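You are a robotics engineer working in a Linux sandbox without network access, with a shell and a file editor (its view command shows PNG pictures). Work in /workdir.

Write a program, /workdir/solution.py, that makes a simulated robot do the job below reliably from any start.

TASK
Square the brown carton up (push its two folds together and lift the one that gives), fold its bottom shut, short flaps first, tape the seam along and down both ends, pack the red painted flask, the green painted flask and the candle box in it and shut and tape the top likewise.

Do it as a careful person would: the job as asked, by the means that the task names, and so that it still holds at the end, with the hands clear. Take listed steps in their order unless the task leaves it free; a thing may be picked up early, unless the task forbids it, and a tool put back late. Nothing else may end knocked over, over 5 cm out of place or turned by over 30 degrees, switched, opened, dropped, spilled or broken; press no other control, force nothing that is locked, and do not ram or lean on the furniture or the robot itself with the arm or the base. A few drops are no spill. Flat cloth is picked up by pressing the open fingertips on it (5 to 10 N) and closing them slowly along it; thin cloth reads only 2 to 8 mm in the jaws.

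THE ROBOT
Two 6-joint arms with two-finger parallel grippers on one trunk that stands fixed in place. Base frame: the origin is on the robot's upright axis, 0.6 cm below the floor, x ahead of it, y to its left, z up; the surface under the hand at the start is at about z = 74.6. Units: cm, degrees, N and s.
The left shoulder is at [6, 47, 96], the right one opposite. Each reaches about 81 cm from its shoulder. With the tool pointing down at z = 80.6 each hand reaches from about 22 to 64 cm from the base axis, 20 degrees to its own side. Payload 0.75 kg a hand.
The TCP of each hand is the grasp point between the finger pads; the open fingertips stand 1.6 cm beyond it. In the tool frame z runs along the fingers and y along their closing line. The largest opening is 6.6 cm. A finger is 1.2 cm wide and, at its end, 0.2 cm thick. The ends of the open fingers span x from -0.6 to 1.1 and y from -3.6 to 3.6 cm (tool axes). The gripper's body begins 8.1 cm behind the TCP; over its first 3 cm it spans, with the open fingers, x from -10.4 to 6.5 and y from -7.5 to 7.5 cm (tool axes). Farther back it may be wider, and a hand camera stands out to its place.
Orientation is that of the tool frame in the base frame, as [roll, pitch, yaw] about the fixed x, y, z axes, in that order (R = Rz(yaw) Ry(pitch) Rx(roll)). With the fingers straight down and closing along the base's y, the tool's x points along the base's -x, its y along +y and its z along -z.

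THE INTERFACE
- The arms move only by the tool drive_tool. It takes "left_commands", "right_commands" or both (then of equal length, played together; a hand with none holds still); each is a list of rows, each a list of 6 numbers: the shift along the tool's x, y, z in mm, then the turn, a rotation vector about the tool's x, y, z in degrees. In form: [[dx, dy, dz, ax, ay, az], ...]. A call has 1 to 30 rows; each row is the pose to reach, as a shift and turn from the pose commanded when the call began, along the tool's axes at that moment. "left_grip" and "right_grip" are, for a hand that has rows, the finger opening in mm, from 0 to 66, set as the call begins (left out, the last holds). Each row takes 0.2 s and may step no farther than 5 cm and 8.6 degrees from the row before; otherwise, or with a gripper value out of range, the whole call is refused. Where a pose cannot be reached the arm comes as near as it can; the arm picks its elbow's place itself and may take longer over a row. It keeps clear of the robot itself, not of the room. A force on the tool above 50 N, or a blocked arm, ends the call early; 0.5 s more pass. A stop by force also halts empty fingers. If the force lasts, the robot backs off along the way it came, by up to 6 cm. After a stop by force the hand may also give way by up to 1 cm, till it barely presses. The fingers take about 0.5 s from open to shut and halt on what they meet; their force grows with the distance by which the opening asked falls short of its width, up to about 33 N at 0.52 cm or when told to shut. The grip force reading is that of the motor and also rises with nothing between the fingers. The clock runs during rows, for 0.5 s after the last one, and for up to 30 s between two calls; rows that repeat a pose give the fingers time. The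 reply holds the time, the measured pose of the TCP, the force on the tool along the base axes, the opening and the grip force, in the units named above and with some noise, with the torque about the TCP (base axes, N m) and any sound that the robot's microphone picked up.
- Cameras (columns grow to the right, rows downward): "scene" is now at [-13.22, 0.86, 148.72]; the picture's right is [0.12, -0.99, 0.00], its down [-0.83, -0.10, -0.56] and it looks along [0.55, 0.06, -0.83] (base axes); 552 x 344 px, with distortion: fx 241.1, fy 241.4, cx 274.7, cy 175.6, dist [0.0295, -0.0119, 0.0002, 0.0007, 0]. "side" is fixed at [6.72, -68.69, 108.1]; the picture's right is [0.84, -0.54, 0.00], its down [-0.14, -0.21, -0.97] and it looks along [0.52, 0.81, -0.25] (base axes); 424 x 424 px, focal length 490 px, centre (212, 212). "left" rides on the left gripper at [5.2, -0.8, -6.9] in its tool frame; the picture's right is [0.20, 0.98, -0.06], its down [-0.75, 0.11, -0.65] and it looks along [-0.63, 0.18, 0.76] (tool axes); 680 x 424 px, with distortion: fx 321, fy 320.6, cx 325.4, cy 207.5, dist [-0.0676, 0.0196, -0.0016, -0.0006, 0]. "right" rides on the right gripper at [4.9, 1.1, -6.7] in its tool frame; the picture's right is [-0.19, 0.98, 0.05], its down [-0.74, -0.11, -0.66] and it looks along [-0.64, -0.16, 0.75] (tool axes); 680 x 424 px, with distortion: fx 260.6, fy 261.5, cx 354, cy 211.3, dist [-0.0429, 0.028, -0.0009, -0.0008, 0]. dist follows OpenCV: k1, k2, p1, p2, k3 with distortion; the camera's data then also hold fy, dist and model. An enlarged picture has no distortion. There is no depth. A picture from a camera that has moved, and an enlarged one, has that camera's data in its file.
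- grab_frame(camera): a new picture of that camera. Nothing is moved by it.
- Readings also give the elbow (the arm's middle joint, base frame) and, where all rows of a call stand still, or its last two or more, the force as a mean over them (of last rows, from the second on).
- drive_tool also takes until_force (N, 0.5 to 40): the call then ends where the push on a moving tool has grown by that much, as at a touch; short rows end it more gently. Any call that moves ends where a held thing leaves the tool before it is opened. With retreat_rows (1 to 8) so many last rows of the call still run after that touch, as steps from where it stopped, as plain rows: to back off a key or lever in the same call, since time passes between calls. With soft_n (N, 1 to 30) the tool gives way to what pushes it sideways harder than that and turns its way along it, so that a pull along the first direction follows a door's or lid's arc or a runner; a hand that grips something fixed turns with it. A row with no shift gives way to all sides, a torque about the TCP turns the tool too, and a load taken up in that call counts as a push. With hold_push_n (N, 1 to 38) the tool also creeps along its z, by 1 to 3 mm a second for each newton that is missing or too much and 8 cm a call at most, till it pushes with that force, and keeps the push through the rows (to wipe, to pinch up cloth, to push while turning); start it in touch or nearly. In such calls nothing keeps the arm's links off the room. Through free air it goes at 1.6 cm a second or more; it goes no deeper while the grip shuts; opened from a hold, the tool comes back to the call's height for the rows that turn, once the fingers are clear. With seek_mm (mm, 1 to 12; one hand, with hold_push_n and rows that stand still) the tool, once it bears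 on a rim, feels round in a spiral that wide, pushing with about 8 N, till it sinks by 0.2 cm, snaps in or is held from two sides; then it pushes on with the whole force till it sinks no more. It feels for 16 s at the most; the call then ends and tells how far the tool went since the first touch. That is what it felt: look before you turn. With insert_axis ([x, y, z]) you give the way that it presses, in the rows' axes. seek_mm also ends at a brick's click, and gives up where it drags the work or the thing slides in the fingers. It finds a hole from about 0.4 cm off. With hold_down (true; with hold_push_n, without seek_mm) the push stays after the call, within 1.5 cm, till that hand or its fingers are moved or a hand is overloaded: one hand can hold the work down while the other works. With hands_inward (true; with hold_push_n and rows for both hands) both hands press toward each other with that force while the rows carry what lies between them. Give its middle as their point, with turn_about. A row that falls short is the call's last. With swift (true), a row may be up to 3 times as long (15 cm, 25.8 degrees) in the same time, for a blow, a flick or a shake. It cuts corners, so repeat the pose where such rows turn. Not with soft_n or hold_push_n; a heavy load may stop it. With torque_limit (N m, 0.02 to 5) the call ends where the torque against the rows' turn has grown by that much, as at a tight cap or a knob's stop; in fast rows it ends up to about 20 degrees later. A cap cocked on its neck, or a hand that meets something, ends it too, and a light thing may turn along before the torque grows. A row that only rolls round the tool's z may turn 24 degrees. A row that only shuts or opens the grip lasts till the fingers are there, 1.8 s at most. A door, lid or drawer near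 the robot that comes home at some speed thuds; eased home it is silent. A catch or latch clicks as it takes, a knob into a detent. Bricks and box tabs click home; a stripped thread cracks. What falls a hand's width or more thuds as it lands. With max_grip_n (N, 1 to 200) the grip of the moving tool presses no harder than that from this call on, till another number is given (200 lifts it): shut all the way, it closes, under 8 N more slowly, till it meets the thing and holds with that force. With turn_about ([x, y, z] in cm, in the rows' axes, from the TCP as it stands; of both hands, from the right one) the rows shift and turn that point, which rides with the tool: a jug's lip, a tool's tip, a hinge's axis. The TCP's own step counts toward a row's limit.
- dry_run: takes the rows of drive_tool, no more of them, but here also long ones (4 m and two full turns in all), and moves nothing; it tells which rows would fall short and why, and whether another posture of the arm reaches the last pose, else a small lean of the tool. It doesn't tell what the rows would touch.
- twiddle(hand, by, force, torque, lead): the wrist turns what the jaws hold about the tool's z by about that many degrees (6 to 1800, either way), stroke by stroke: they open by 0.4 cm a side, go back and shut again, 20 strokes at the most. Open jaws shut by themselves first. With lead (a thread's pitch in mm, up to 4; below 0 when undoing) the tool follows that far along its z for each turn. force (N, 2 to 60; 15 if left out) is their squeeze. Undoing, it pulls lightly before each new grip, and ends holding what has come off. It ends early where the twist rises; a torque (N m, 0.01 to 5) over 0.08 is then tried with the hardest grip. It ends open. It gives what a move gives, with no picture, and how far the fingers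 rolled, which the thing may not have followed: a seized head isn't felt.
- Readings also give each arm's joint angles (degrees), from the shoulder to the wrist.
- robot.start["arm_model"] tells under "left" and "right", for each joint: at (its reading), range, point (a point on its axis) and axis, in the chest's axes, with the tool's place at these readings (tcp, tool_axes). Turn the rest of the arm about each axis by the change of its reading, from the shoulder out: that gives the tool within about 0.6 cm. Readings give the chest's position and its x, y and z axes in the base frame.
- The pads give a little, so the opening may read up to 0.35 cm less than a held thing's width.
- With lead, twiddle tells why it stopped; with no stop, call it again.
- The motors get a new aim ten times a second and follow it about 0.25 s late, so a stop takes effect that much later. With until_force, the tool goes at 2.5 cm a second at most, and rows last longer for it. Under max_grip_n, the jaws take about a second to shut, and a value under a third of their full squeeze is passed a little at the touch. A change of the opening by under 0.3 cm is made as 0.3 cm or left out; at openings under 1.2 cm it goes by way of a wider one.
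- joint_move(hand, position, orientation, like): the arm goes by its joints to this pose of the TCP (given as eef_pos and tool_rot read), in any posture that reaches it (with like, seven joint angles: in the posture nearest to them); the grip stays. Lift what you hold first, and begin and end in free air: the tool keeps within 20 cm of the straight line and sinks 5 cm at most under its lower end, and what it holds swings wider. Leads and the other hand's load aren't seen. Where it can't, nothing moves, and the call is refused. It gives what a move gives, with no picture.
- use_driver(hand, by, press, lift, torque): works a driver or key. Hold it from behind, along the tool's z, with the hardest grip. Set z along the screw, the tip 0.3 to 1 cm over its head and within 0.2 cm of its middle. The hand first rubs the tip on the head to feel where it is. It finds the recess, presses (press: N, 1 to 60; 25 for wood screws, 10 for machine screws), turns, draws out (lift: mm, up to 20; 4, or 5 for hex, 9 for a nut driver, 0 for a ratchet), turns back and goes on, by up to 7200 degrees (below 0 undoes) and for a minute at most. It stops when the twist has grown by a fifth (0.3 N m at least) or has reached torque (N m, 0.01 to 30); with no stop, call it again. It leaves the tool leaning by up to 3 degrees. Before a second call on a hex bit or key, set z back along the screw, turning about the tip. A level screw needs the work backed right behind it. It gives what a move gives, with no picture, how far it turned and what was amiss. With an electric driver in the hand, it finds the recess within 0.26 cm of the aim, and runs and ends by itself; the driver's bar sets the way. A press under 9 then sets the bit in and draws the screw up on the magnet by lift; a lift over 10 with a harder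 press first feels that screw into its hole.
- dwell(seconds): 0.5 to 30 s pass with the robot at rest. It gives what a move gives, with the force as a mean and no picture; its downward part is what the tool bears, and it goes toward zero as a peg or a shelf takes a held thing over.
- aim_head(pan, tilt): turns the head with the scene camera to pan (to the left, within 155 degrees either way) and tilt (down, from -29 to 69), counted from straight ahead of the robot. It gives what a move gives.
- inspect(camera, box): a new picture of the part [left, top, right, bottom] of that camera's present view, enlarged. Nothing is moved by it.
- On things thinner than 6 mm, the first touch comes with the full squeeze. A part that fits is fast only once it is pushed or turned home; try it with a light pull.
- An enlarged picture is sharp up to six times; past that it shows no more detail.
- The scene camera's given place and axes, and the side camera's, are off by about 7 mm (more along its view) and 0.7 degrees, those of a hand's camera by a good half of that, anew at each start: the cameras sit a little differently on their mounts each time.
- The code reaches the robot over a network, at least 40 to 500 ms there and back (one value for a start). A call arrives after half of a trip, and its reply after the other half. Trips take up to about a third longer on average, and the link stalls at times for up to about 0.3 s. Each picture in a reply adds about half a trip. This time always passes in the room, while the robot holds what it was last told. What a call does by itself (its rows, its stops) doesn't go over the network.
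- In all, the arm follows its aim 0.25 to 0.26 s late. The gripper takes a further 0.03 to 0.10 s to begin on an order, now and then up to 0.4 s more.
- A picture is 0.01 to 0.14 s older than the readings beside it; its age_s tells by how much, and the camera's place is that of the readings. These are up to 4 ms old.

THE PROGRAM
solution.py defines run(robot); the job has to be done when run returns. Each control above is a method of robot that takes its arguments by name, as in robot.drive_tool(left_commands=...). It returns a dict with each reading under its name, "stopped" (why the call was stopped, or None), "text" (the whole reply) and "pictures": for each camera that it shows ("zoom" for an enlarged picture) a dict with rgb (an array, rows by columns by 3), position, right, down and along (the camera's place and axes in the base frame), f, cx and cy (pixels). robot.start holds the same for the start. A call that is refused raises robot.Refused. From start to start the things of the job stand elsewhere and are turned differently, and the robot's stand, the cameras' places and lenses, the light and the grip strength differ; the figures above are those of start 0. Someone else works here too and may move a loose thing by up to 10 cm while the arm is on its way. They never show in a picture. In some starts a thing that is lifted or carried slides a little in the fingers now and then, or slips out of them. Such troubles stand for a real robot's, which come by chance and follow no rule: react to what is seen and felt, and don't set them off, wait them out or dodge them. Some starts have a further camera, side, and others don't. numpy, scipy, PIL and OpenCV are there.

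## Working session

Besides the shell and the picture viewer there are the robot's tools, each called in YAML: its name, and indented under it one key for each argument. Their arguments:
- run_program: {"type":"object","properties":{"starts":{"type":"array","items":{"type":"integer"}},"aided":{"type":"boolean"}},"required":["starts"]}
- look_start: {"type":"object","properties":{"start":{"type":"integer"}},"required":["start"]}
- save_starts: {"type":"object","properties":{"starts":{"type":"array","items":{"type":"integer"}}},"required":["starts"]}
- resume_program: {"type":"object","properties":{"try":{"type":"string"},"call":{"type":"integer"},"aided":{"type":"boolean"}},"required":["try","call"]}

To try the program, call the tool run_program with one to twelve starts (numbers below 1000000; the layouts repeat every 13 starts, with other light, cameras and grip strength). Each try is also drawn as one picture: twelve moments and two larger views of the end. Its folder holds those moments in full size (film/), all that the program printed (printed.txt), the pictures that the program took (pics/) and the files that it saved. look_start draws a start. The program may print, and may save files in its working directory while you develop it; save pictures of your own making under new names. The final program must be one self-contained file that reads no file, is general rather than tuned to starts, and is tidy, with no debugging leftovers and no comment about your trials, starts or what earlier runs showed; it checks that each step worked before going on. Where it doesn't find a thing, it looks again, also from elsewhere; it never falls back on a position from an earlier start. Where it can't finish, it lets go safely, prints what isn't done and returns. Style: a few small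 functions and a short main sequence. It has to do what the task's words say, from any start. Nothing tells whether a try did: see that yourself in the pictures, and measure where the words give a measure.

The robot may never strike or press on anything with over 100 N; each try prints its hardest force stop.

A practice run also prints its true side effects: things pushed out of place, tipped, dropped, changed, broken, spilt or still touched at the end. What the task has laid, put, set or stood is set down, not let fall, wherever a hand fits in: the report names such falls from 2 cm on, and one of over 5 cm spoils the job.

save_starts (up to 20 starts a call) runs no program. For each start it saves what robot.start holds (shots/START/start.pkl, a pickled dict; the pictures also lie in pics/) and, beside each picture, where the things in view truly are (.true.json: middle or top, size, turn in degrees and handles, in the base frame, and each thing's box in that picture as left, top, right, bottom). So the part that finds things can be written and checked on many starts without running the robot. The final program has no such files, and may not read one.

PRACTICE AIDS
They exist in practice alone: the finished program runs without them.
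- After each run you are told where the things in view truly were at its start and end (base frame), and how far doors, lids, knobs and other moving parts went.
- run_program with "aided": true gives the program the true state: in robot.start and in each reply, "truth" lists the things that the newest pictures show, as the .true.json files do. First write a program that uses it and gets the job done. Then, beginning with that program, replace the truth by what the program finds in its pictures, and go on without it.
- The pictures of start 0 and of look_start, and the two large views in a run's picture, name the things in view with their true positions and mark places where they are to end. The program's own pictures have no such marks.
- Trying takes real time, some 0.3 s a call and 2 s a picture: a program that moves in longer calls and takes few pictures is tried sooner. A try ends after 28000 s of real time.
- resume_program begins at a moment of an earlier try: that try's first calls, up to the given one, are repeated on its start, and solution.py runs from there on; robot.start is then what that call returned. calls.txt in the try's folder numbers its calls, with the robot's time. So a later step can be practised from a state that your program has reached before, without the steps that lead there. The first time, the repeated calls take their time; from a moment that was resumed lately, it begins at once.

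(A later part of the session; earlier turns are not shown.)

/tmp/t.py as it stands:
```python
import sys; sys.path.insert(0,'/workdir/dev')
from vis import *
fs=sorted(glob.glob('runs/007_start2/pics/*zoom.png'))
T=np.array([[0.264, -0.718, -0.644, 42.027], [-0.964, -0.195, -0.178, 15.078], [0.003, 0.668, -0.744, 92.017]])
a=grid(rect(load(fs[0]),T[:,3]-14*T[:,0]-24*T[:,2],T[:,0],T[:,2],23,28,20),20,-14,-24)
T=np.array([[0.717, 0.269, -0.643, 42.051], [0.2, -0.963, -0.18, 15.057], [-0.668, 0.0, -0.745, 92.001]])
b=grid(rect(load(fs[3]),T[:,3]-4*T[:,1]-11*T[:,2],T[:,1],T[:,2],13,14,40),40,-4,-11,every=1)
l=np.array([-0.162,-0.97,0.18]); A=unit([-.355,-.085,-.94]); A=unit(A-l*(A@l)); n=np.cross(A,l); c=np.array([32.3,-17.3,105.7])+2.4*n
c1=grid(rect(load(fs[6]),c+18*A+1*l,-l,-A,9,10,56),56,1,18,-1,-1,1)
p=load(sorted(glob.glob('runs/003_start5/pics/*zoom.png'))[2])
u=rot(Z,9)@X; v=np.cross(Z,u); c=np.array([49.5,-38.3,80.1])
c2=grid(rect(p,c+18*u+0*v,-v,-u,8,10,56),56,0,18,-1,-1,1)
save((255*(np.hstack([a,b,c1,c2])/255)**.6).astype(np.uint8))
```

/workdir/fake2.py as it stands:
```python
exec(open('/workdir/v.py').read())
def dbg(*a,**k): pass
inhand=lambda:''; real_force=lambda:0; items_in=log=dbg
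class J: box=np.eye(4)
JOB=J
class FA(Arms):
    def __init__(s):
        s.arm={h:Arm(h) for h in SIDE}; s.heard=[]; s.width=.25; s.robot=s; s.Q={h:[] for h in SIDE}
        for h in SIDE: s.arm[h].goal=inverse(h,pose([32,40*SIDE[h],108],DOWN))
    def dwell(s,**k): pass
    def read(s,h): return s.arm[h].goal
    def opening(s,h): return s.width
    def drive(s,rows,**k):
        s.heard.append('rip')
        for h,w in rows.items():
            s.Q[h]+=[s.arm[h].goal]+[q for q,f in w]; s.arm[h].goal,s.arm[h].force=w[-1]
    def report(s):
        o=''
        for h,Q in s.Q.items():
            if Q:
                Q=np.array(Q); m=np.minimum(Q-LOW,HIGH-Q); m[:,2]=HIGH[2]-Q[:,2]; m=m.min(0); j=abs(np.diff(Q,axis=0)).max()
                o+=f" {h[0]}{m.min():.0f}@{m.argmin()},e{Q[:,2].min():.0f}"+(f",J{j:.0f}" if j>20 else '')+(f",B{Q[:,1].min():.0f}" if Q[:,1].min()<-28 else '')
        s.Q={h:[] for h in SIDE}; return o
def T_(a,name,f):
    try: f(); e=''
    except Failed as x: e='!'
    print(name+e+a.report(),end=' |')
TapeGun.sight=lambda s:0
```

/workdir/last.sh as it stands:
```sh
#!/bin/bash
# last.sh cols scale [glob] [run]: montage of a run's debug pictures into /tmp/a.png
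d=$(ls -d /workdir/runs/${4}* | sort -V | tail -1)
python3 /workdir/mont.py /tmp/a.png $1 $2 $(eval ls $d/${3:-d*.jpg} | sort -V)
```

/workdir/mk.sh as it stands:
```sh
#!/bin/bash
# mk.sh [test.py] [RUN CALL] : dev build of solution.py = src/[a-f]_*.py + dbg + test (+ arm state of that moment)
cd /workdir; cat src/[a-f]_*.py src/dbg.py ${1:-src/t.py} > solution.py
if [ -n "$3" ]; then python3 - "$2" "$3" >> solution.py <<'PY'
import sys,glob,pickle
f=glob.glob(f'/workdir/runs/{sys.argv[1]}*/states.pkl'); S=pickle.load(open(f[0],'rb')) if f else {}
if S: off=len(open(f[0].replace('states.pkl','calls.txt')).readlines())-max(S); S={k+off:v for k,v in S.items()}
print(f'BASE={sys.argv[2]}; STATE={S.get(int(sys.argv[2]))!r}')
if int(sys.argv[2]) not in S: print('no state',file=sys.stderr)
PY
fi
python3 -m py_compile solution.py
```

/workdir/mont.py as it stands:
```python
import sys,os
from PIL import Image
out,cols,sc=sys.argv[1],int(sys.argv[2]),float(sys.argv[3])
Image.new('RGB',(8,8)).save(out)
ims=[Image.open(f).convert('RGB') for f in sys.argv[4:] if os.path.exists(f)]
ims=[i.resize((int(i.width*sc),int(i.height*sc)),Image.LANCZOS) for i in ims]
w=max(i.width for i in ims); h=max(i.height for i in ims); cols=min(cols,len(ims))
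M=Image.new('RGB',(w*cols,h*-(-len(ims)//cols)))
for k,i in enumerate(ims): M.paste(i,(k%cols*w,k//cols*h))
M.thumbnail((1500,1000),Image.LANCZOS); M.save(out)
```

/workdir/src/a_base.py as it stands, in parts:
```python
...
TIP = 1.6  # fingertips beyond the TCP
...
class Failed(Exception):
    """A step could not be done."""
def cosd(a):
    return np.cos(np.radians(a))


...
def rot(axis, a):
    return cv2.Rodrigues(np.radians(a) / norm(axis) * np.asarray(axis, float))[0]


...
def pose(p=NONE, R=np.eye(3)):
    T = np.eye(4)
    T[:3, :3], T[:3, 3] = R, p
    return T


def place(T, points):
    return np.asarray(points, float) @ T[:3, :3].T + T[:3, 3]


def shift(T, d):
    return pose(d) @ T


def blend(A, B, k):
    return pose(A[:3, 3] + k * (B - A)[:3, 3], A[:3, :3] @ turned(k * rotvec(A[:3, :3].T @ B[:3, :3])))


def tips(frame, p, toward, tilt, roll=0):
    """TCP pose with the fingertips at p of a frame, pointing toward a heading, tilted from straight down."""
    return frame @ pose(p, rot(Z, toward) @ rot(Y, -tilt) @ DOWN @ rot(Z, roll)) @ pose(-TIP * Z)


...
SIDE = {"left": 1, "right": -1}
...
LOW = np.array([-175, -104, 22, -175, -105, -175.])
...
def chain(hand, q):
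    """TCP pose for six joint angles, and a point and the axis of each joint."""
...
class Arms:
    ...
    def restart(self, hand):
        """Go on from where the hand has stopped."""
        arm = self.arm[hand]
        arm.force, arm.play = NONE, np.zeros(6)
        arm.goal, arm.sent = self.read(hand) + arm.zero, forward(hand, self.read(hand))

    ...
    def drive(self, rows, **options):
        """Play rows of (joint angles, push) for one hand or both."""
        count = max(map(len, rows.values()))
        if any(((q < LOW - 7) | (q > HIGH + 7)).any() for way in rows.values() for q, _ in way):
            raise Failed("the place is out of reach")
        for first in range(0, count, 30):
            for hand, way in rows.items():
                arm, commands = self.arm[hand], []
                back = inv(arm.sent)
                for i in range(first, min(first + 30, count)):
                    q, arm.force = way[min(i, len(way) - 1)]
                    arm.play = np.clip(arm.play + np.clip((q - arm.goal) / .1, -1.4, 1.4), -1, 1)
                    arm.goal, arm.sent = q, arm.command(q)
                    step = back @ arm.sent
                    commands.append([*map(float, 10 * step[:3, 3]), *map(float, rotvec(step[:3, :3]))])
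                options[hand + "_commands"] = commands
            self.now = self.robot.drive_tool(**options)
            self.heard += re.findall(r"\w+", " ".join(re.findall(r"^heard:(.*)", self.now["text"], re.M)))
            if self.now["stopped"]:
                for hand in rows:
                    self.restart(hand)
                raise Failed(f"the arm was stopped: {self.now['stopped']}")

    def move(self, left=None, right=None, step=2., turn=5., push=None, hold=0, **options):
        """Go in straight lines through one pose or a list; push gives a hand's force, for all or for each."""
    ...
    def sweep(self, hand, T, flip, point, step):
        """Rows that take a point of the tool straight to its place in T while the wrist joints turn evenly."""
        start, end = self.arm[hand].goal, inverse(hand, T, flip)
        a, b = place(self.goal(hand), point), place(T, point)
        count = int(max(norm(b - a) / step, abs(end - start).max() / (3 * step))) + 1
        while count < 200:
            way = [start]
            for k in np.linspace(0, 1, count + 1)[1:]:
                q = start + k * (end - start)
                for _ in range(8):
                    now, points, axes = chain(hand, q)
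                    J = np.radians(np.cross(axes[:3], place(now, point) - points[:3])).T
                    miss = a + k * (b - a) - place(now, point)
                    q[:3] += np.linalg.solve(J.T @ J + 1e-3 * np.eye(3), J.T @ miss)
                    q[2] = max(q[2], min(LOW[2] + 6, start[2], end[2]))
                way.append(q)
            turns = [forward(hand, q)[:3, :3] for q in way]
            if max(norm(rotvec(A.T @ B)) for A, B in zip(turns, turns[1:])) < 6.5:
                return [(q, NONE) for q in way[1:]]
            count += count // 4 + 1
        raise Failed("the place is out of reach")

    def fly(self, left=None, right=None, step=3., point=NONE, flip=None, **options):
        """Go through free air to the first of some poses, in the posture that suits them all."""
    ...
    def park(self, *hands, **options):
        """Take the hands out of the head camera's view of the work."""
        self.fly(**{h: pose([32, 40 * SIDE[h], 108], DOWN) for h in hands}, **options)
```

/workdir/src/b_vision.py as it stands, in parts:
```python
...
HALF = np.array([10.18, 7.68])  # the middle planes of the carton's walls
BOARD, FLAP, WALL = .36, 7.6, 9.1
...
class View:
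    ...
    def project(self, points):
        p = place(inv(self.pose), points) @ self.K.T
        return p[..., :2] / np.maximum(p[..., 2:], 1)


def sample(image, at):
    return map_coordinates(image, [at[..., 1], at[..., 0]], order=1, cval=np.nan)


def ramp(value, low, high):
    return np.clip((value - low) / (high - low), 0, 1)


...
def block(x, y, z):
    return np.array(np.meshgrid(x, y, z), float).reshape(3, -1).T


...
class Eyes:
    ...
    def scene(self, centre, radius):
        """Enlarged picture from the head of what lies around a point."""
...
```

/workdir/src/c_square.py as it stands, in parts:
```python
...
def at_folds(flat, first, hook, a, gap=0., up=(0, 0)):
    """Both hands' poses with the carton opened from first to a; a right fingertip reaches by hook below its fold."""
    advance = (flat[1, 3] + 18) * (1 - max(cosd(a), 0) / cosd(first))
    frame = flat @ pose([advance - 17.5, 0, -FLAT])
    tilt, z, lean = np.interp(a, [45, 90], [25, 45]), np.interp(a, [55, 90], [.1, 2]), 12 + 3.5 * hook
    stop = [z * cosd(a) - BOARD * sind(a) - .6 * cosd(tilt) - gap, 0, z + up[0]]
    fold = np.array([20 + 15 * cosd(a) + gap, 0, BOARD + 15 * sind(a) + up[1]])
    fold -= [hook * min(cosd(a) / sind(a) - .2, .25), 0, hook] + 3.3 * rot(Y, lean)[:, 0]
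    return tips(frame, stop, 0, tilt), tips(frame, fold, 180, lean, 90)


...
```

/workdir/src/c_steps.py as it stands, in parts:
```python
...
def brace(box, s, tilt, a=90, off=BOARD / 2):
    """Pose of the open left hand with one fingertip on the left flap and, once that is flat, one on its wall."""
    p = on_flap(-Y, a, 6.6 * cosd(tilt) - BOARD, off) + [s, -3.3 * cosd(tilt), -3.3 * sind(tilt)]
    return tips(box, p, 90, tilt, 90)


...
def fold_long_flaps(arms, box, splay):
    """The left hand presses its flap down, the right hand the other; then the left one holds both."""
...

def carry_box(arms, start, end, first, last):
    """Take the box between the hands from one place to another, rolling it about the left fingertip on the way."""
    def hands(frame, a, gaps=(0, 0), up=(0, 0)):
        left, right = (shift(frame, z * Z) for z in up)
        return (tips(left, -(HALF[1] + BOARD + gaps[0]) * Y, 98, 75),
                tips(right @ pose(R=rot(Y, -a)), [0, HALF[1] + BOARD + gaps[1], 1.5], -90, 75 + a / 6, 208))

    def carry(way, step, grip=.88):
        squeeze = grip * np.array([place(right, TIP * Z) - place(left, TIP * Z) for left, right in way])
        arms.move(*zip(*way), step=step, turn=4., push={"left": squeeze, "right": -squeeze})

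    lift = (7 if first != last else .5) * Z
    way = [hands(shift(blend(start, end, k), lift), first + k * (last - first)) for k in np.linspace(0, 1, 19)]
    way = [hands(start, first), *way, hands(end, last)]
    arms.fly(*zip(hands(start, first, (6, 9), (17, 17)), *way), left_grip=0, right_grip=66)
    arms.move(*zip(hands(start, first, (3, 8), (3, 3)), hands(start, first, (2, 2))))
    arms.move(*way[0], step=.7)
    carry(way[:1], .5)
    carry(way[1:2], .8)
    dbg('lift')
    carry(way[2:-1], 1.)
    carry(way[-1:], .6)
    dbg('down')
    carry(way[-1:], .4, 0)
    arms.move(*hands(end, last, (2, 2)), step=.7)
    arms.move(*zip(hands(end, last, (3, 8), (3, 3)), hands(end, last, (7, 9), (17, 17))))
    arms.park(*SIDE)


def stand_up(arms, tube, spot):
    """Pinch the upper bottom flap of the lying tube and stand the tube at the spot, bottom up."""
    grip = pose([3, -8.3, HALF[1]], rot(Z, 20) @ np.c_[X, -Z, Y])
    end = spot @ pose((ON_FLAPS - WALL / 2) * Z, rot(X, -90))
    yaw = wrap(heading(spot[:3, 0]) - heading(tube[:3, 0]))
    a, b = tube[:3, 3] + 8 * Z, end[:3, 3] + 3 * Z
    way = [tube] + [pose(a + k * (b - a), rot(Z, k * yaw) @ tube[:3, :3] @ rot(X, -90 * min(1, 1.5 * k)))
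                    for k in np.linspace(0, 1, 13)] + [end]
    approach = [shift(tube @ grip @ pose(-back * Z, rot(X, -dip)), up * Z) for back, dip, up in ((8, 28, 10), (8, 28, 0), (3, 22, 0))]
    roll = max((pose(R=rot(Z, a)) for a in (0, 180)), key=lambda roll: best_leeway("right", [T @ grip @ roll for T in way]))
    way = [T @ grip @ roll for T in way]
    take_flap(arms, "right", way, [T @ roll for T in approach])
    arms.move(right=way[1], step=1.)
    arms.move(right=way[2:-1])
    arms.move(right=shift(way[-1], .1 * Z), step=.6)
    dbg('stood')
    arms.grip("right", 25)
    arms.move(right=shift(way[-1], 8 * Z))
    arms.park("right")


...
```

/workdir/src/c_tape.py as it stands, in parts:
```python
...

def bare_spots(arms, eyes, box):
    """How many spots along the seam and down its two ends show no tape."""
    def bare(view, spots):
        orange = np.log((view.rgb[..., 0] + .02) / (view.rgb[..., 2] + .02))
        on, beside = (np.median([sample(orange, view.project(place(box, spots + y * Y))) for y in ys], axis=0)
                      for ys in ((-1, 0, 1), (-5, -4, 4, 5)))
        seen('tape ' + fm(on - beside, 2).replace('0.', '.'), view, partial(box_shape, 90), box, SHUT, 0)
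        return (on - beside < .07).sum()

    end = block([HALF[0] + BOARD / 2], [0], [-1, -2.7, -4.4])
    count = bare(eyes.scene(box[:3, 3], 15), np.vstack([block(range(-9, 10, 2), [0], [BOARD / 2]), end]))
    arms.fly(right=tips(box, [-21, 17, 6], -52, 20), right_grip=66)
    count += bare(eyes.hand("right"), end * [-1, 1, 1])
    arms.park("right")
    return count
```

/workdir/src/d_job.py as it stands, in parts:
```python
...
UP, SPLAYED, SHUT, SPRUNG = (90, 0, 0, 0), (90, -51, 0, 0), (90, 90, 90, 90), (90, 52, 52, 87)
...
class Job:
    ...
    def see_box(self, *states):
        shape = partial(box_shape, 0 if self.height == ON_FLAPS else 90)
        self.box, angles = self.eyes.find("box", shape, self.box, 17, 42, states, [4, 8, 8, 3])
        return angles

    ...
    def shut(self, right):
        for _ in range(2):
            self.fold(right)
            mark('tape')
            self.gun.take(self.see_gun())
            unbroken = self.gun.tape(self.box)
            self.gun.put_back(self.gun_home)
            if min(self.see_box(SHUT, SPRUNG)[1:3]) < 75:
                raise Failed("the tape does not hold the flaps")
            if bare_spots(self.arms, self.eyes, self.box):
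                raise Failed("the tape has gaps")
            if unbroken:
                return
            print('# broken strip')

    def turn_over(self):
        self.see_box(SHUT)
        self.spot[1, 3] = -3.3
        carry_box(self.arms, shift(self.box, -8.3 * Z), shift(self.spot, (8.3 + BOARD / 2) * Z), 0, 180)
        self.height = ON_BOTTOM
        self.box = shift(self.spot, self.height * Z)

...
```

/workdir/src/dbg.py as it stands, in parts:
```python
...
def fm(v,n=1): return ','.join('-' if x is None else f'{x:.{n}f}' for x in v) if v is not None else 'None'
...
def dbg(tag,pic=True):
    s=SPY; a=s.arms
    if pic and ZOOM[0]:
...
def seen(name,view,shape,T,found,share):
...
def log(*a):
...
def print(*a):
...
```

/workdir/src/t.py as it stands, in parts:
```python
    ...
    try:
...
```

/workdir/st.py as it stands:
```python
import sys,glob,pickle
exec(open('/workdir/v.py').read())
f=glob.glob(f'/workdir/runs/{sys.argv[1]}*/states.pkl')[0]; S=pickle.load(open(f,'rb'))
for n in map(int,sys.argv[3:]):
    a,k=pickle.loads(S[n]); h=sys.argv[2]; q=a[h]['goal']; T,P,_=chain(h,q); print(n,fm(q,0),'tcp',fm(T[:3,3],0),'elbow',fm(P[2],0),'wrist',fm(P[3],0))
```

View /tmp/a.png

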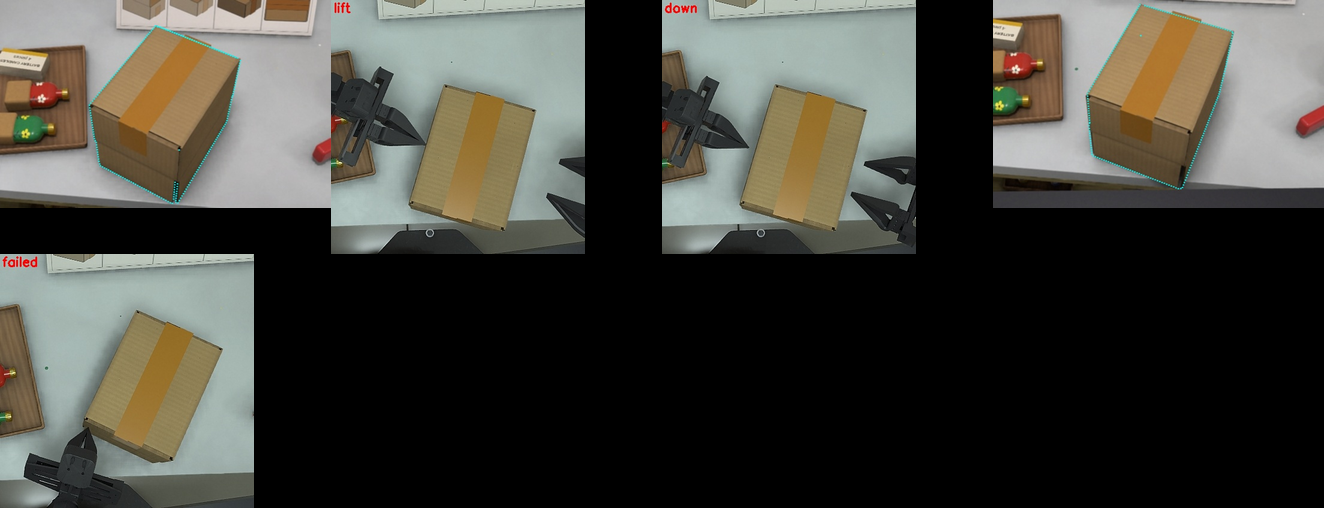

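```bash
cd /workdir && cat > /tmp/k.py <<'E'
exec(open('/workdir/fake2.py').read())
a=FA(); box=pose([36.1,-4.6,90.6],rot(Z,148))
a.fly(left=[shift(brace(box,7,42,15,2),7*box[:3,0]),brace(box,7,42,90)])
for q in a.Q['left'][::5]:
    T,P,_=chain('left',q); print(fm(q,0),fm(P[2],0))
for x in 37,41:
    a=FA(); b=pose([x,-4.4,82.5],rot(Z,147)); carry_box(a,b,b,0,180)
    for h in SIDE:
        Q=np.array(a.Q[h]); i=Q[:,1].argmin(); print(x,h,i,len(Q),fm(Q[i],0),fm(chain(h,Q[i])[1][2],0))
E
python3 /tmp/k.py; grep -h "leant" runs/*/printed.txt runs/*/log.txt | sort | uniq -c | sort -rn | head -5; grep -l "leant" runs/*/printed.txt; python3 mont.py /tmp/a.png 3 .8 shots/4/pics/*scene.png shots/3/pics/*scene.png shots/2/pics/*scene.png $(ls shots/*/pics/*side.png | head -3)
```

```text
15,-17,104,-0,93,15 3,48,126
31,-25,116,-14,76,12 -0,51,126
43,-32,128,-28,59,8 -2,54,125
49,-36,139,-43,42,5 -2,57,124
49,-36,147,-57,25,1 -2,57,124
45,-32,149,-71,8,-2 -2,55,125
39,-25,148,-85,-9,-6 0,52,126
34,-17,141,-99,-26,-9 4,49,126
32,-5,130,-113,-43,-13 9,45,126
34,8,113,-128,-60,-16 14,41,125
37 left 0 185 15,-17,104,-0,93,15 3,48,126
37 right 27 198 43,-43,145,-14,23,-71 -6,-58,122
41 left 0 191 15,-17,104,-0,93,15 3,48,126
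41 right 23 200 41,-39,141,-21,27,-58 -5,-56,123
      2   TXT the left upper arm leant on something, up to 54 N
      2   TXT 308 the left upper arm leant on something, up to 35 N
      2   TXT 242 the left upper arm leant on something, up to 11 N
      1   TXT the left upper arm leant on something, up to 8 N
      1   TXT the left upper arm leant on something, up to 36 N
runs/069_start1/printed.txt
runs/069_start11/printed.txt
runs/069_start3/printed.txt
runs/069_start6/printed.txt
runs/069_start8/printed.txt
runs/088_start16/printed.txt
runs/088_start17/printed.txt
```

View /tmp/a.png

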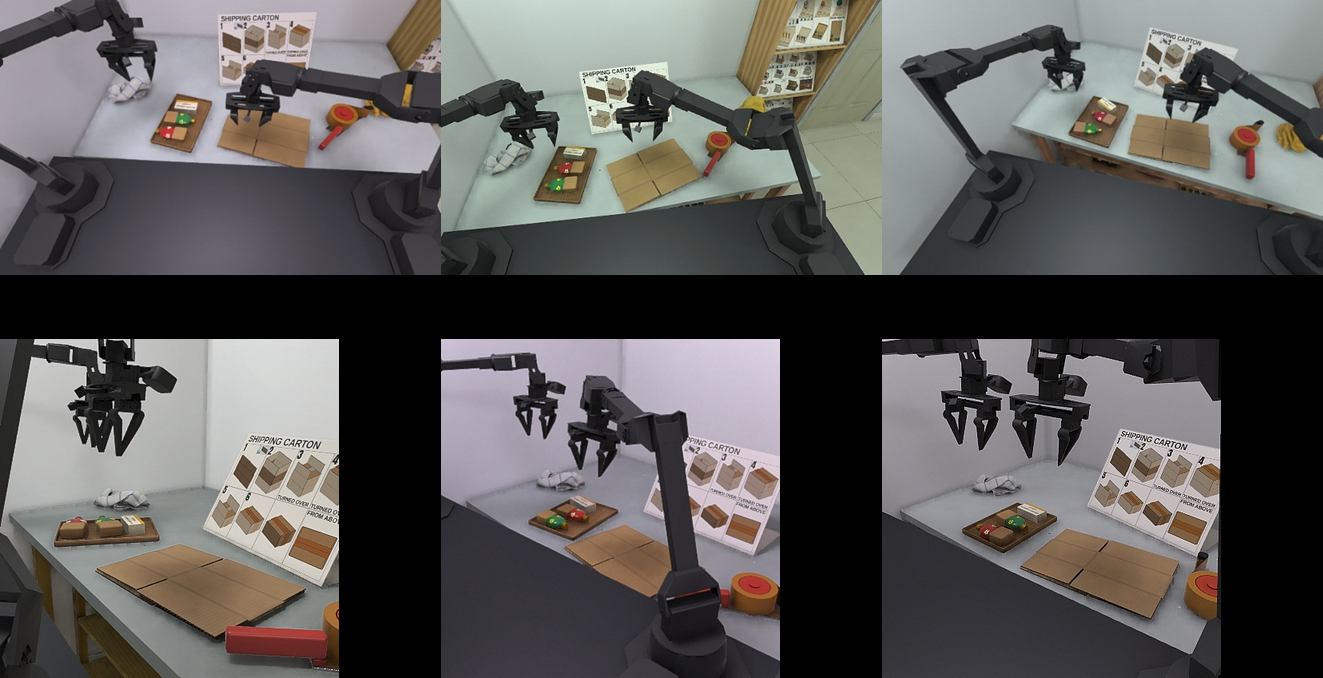

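```bash
cd /workdir
python3 st.py 088_start17 left 112 114 115 116; python3 st.py 088_start17 right 114 115 116; sed -n '24,50p' runs/088_start17/log.txt | cut -c1-140; for s in 13 14 15 16; do echo -- $s; sed -n '/square it up/,/stand it up/p' runs/088_start$s/log.txt | grep -E "^sq (28 8|70|95)|# carton" | cut -c1-120; done; ./last.sh 4 .7 'd011[0-6]*.jpg' 088_start17
```

```text
112 43,43,89,33,34,-73 tcp 41,7,75 elbow 24,30,114 wrist 41,15,93
114 43,44,88,33,35,-72 tcp 41,6,75 elbow 24,30,113 wrist 41,15,93
115 43,45,88,55,32,-91 tcp 41,3,76 elbow 25,30,113 wrist 41,15,92
116 41,44,89,43,34,-79 tcp 42,6,76 elbow 25,31,113 wrist 42,16,93
114 27,20,110,14,46,18 tcp 41,-26,84 elbow 20,-40,122 wrist 41,-29,103
115 33,16,99,11,59,28 tcp 41,-21,91 elbow 18,-39,123 wrist 41,-25,110
116 31,16,102,12,56,25 tcp 41,-22,89 elbow 18,-40,123 wrist 41,-26,109
  jm left 117 0.0,0.0,0.0,0.0,0.0,0.0
  jm right 119 0.0,0.0,0.0,0.0,0.0,0.0
retreated [125] C 39.4,-1.8,73.9 -84.0 0 b0,1,0,0 t0,1,1,0 l-0.1,0.2,0.1 r-0.0,-0.1,0.2 
== square it up 126
# carton [128] 40.7,-8.8,74.3 -83 (7.87) s0.98
slid [134] C 40.3,-5.0,73.9 -92.0 0 b0,0,0,0 t0,1,0,0 l0.4,0.3,0.2 r0.4,-0.2,0.3 
# carton [139] 40.4,-12.1,74.3 -90 (2.27) s1.00
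sq 2 7 [145] C 40.0,-4.3,74.0 -92.0 0 l0.6,0.3,0.4 r-0.4,0.9,-0.0 
sq 11 7 [147] C 40.1,-4.4,74.0 -92.0 0 l0.7,0.2,0.4 r-0.1,1.0,0.3 
sq 11 17 [149] C 40.2,-4.5,74.0 -92.0 0 l0.8,0.2,0.4 r-0.0,1.0,0.6 
sq 28 8 [151] C 40.0,-5.2,74.0 -92.0 1 l0.6,0.0,0.3 r-0.1,0.9,0.4 
sq 70 6 [153] C 39.3,-8.9,74.1 -90.0 1 t0,0,0,0 l-0.5,-0.2,-0.3 r-0.1,0.8,0.1 
sq 40 1 [155] C 39.5,-6.7,73.9 -90.0 0 l-0.2,-0.7,0.4 r-0.1,-0.2,-0.2 
sq 28 0 [157] C 40.0,-5.9,73.9 -92.0 0 l0.0,-0.5,0.4 r-0.1,-0.0,-0.3 
# carton [161] 40.4,-12.9,74.3 -91 (23.35) s0.97
sq 95 6 [167] C 39.7,-10.2,73.9 -92.0 0 W94 l0.1,0.3,-0.3 r-0.1,0.6,-0.1 
# carton [177] 40.4,-17.8,74.3 -89 (90.36) s0.74
== stand it up 178
# carton [180] 40.4,-18.0,74.3 -89 (91.25) s0.76
stood [188] C 41.0,1.3,85.9 147.0 90 W89 l0.0,0.2,0.3 r0.0,0.0,-0.2 
== shut and tape the bottom 192
# box [194] 37.1,-4.5,90.4 148 (92,-1,1,0) s0.83
short 50 [198] C 41.2,1.1,85.9 146.0 90 W88 b53,48,0,0 l-0.2,-0.2,-0.4 r0.0,-0.0,-0.4 
reseat [202] C 40.5,1.5,85.9 148.0 90 b53,108,0,0 l-0.0,0.2,-0.8 r-0.4,0.3,-0.4 
short 90 [204] C 40.3,1.6,85.9 148.0 90 W89 b92,109,0,0 t0,0,0,1 l-0.1,0.3,-0.9 r-0.4,0.2,-0.4 
long 1 [210] C 40.3,1.7,85.9 147.0 90 W90 b94,94,62,0 t0,0,1,0 l-0.0,-0.3,-0.1 r-0.3,0.1,-0.6 
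long 1 flat [219] C 40.1,1.9,85.9 148.0 90 W91 b94,94,90,0 l0.1,-0.3,-0.1 r-0.4,0.2,-0.6 
-- 13
# carton [62] 48.9,-10.1,75.3 -82 (1.55) s1.00
# carton [73] 44.4,-8.7,75.3 -90 (1.46) s1.00
sq 28 8 [85] C 44.7,-1.9,75.0 -89.0 1 W27 l0.4,0.2,0.2 r-0.2,0.8,0.1 
sq 70 6 [87] C 44.1,-8.3,75.2 -88.0 2 W79 l-0.5,-0.7,0.0 r-0.5,1.1,0.3 
# carton [95] 44.3,-10.2,75.3 -89 (25.49) s0.96
sq 95 6 [100] C 44.6,-9.0,75.1 -89.0 2 W84 t0,0,2,0 l0.3,1.2,-1.4 r0.3,-0.6,0.1 
# carton [110] 44.0,-14.8,75.3 -89 (80.51) s0.90
sq 95 6 [115] C 44.0,-11.9,74.8 -90.0 0 W104 t0,0,1,0 l-1.2,-1.1,0.2 r-0.8,1.1,-0.5 
# carton [125] 44.1,-19.0,75.3 -89 (92.13) s0.71
-- 14
# carton [62] 38.9,-10.5,75.0 -103 (1.26) s1.00
# carton [73] 41.8,-13.7,75.0 -87 (1.41) s0.97
sq 28 8 [85] l0.4,0.0,0.1 r0.4,-0.5,0.0 
# carton [91] 41.8,-14.9,75.0 -85 (1.36) s0.96
sq 28 8 [103] C 40.7,-7.6,74.7 -84.0 1 b0,0,1,2 l0.2,-0.3,0.2 r-0.0,0.4,0.0 
sq 70 6 [105] C 40.4,-9.5,74.9 -84.0 2 W75 b0,-1,1,2 l-0.4,-0.2,-0.3 r-0.3,0.8,0.1 
# carton [113] 41.5,-15.3,75.0 -85 (24.74) s0.98
sq 95 6 [119] C 40.5,-8.4,74.9 -83.0 2 W88 l0.4,1.4,-1.4 r0.3,0.1,0.4 
# carton [129] 41.3,-18.8,75.0 -84 (92.08) s0.94
-- 15
# carton [61] 45.4,-9.9,75.7 -91 (1.33) s0.99
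# carton [72] 43.4,-10.9,75.7 -90 (1.28) s1.00
sq 28 8 [84] C 42.9,-3.4,75.3 -89.0 0 W27 l0.7,0.2,0.3 r-0.2,0.6,0.1 
sq 70 6 [86] C 42.4,-8.0,75.4 -88.0 2 W76 l-0.4,-0.3,-0.2 r-0.4,1.0,0.2 
# carton [94] 42.9,-12.1,75.7 -88 (23.96) s0.92
sq 95 6 [99] C 42.5,-9.1,75.1 -88.0 0 W92 l-0.4,0.6,-1.2 r-0.1,0.5,-0.0 
# carton [109] 42.7,-18.6,75.7 -88 (91.86) s0.87
-- 16
# carton [63] 39.8,-7.6,74.2 -70 (1.33) s1.00
# carton [74] 41.1,-8.3,74.2 -79 (1.39) s1.00
sq 28 8 [86] C 39.6,-1.6,73.8 -79.0 1 W29 l0.5,0.1,0.3 r-0.2,0.5,0.1 
sq 70 6 [88] C 40.3,-7.3,74.1 -79.0 2 W77 l0.1,-0.3,-0.1 r-0.5,1.0,0.2 
# carton [96] 41.5,-9.6,74.2 -78 (24.08) s0.95
sq 95 6 [101] C 40.6,-9.4,74.3 -78.0 4 W95 l0.2,0.4,-0.6 r-0.2,0.2,0.3 
# carton [111] 42.6,-18.5,74.2 -79 (92.18) s0.92
```

View /tmp/a.png

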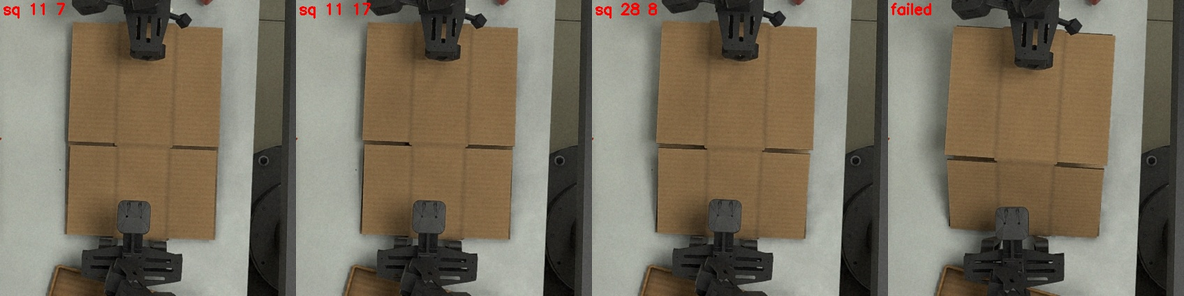

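```bash
cd /workdir && python3 - <<'E'
def sub(f,*pairs):
    s=open(f).read()
    for a,b in pairs:
        assert a in s,(f,a); s=s.replace(a,b)
    open(f,'w').write(s)
open('ed.py','w').write('''def sub(f,*pairs):
    f='/workdir/src/'+f+'.py'; s=open(f).read()
    for a,b in pairs:
        assert a in s,(f,a); s=s.replace(a,b)
    open(f,'w').write(s)
def span(f,a,b,new):
    f='/workdir/src/'+f+'.py'; s=open(f).read(); i=s.index(a); j=s.index(b,i+1) if b else len(s)
    open(f,'w').write(s[:i]+new+s[j:])
''')
exec(open('ed.py').read())
sub('c_square',("(1 - max(cosd(a), 0) / cosd(first))","ramp(a, max(first, 62), 90)"))
sub('a_base',("""                    q[2] = max(q[2], min(LOW[2] + 6, start[2], end[2]))
""","""                    q[1:3] = np.maximum(q[1:3], np.min([[-20, LOW[2] + 6], start[1:3], end[1:3]], axis=0))
"""),("""            if self.now["stopped"]:
                for hand in rows:
                    self.restart(hand)
                raise Failed(f"the arm was stopped: {self.now['stopped']}")
""","""            if self.now["stopped"] or "out of reach" in self.now["text"]:
                raise Failed(self.now["stopped"] or "the place is out of reach")
"""))
span('c_steps','def carry_box','def stand_up','''def roll_over(arms, start, end):
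    """Take the box between the hands and turn it upside down about the left fingertip."""
    def hands(frame, a, gap=0, up=0):
        frame, wall = shift(frame, up * Z), HALF[1] + BOARD + gap
        return tips(frame, -wall * Y, 98, 75), tips(frame @ pose(R=rot(Y, -a)), [0, wall, 1.5], -90, 75 + a / 6, 208)

    def carry(way, step, grip=.88):
        squeeze = grip * np.array([place(right, TIP * Z) - place(left, TIP * Z) for left, right in way])
        arms.move(*zip(*way), step=step, turn=4., push={"left": squeeze, "right": -squeeze})

    way = [hands(start, 0), *(hands(blend(start, end, a / 180), a, up=7) for a in range(0, 181, 10)), hands(end, 180)]
    arms.fly(*zip(hands(start, 0, 5, 17), *way), left_grip=0, right_grip=66)
    arms.move(*zip(hands(start, 0, 3, 6), hands(start, 0, 1.5)))
    arms.move(*way[0], step=.7)
    carry(way[:1], .5)
    carry(way[1:2], .8)
    dbg('lift')
    carry(way[2:-1], 1.)
    carry(way[-1:], .6)
    dbg('down')
    carry(way[-1:], .4, 0)
    arms.move(*hands(end, 180, 1.5), step=.7)
    arms.move(*zip(hands(end, 180, 3, 6), hands(end, 180, 6, 17)))
    arms.park(*SIDE)


''')
span('c_tape','def bare_spots',None,'''def tape_shows(view, box, spots=block(range(-9, 10, 2), [0], [BOARD / 2])):
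    """Whether each spot of the seam is more orange than the card beside it."""
    orange = np.log((view.rgb[..., 0] + .02) / (view.rgb[..., 2] + .02))
    on, beside = (np.median([sample(orange, view.project(place(box, spots + y * Y))) for y in ys], axis=0)
                  for ys in ((-1, 0, 1), (-5, -4, 4, 5)))
    seen('tape ' + fm(on - beside, 2).replace('0.', '.'), view, partial(box_shape, 90), box, SHUT, 0)
    return on - beside > .06


def is_taped(arms, eyes, box):
    """Whether tape is seen all along the seam and down both ends."""
    end, above = block([HALF[0] + BOARD / 2], [0], [-1, -2.7, -4.4]), eyes.scene(box[:3, 3], 15)
    arms.fly(right=tips(box, [-21, 17, 6], -52, 20), right_grip=66)
    behind = eyes.hand("right")
    arms.park("right")
    return all([*tape_shows(above, box), *tape_shows(above, box, end), *tape_shows(behind, box, end * [-1, 1, 1])])
''')
sub('d_job',("if bare_spots(self.arms, self.eyes, self.box):","if not is_taped(self.arms, self.eyes, self.box):"),
("carry_box(self.arms, shift(self.box, -8.3 * Z), shift(self.spot, (8.3 + BOARD / 2) * Z), 0, 180)\n",
"""roll_over(self.arms, shift(self.box, -8.3 * Z), shift(self.spot, (8.3 + BOARD / 2) * Z))
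        self.see_box(SHUT)
        if tape_shows(self.eyes.scene(self.box[:3, 3], 15), self.box).mean() > .75:
            raise Failed("the box is still bottom up")
"""))
E
./mk.sh src/t.py
```

```text
(no output)
```

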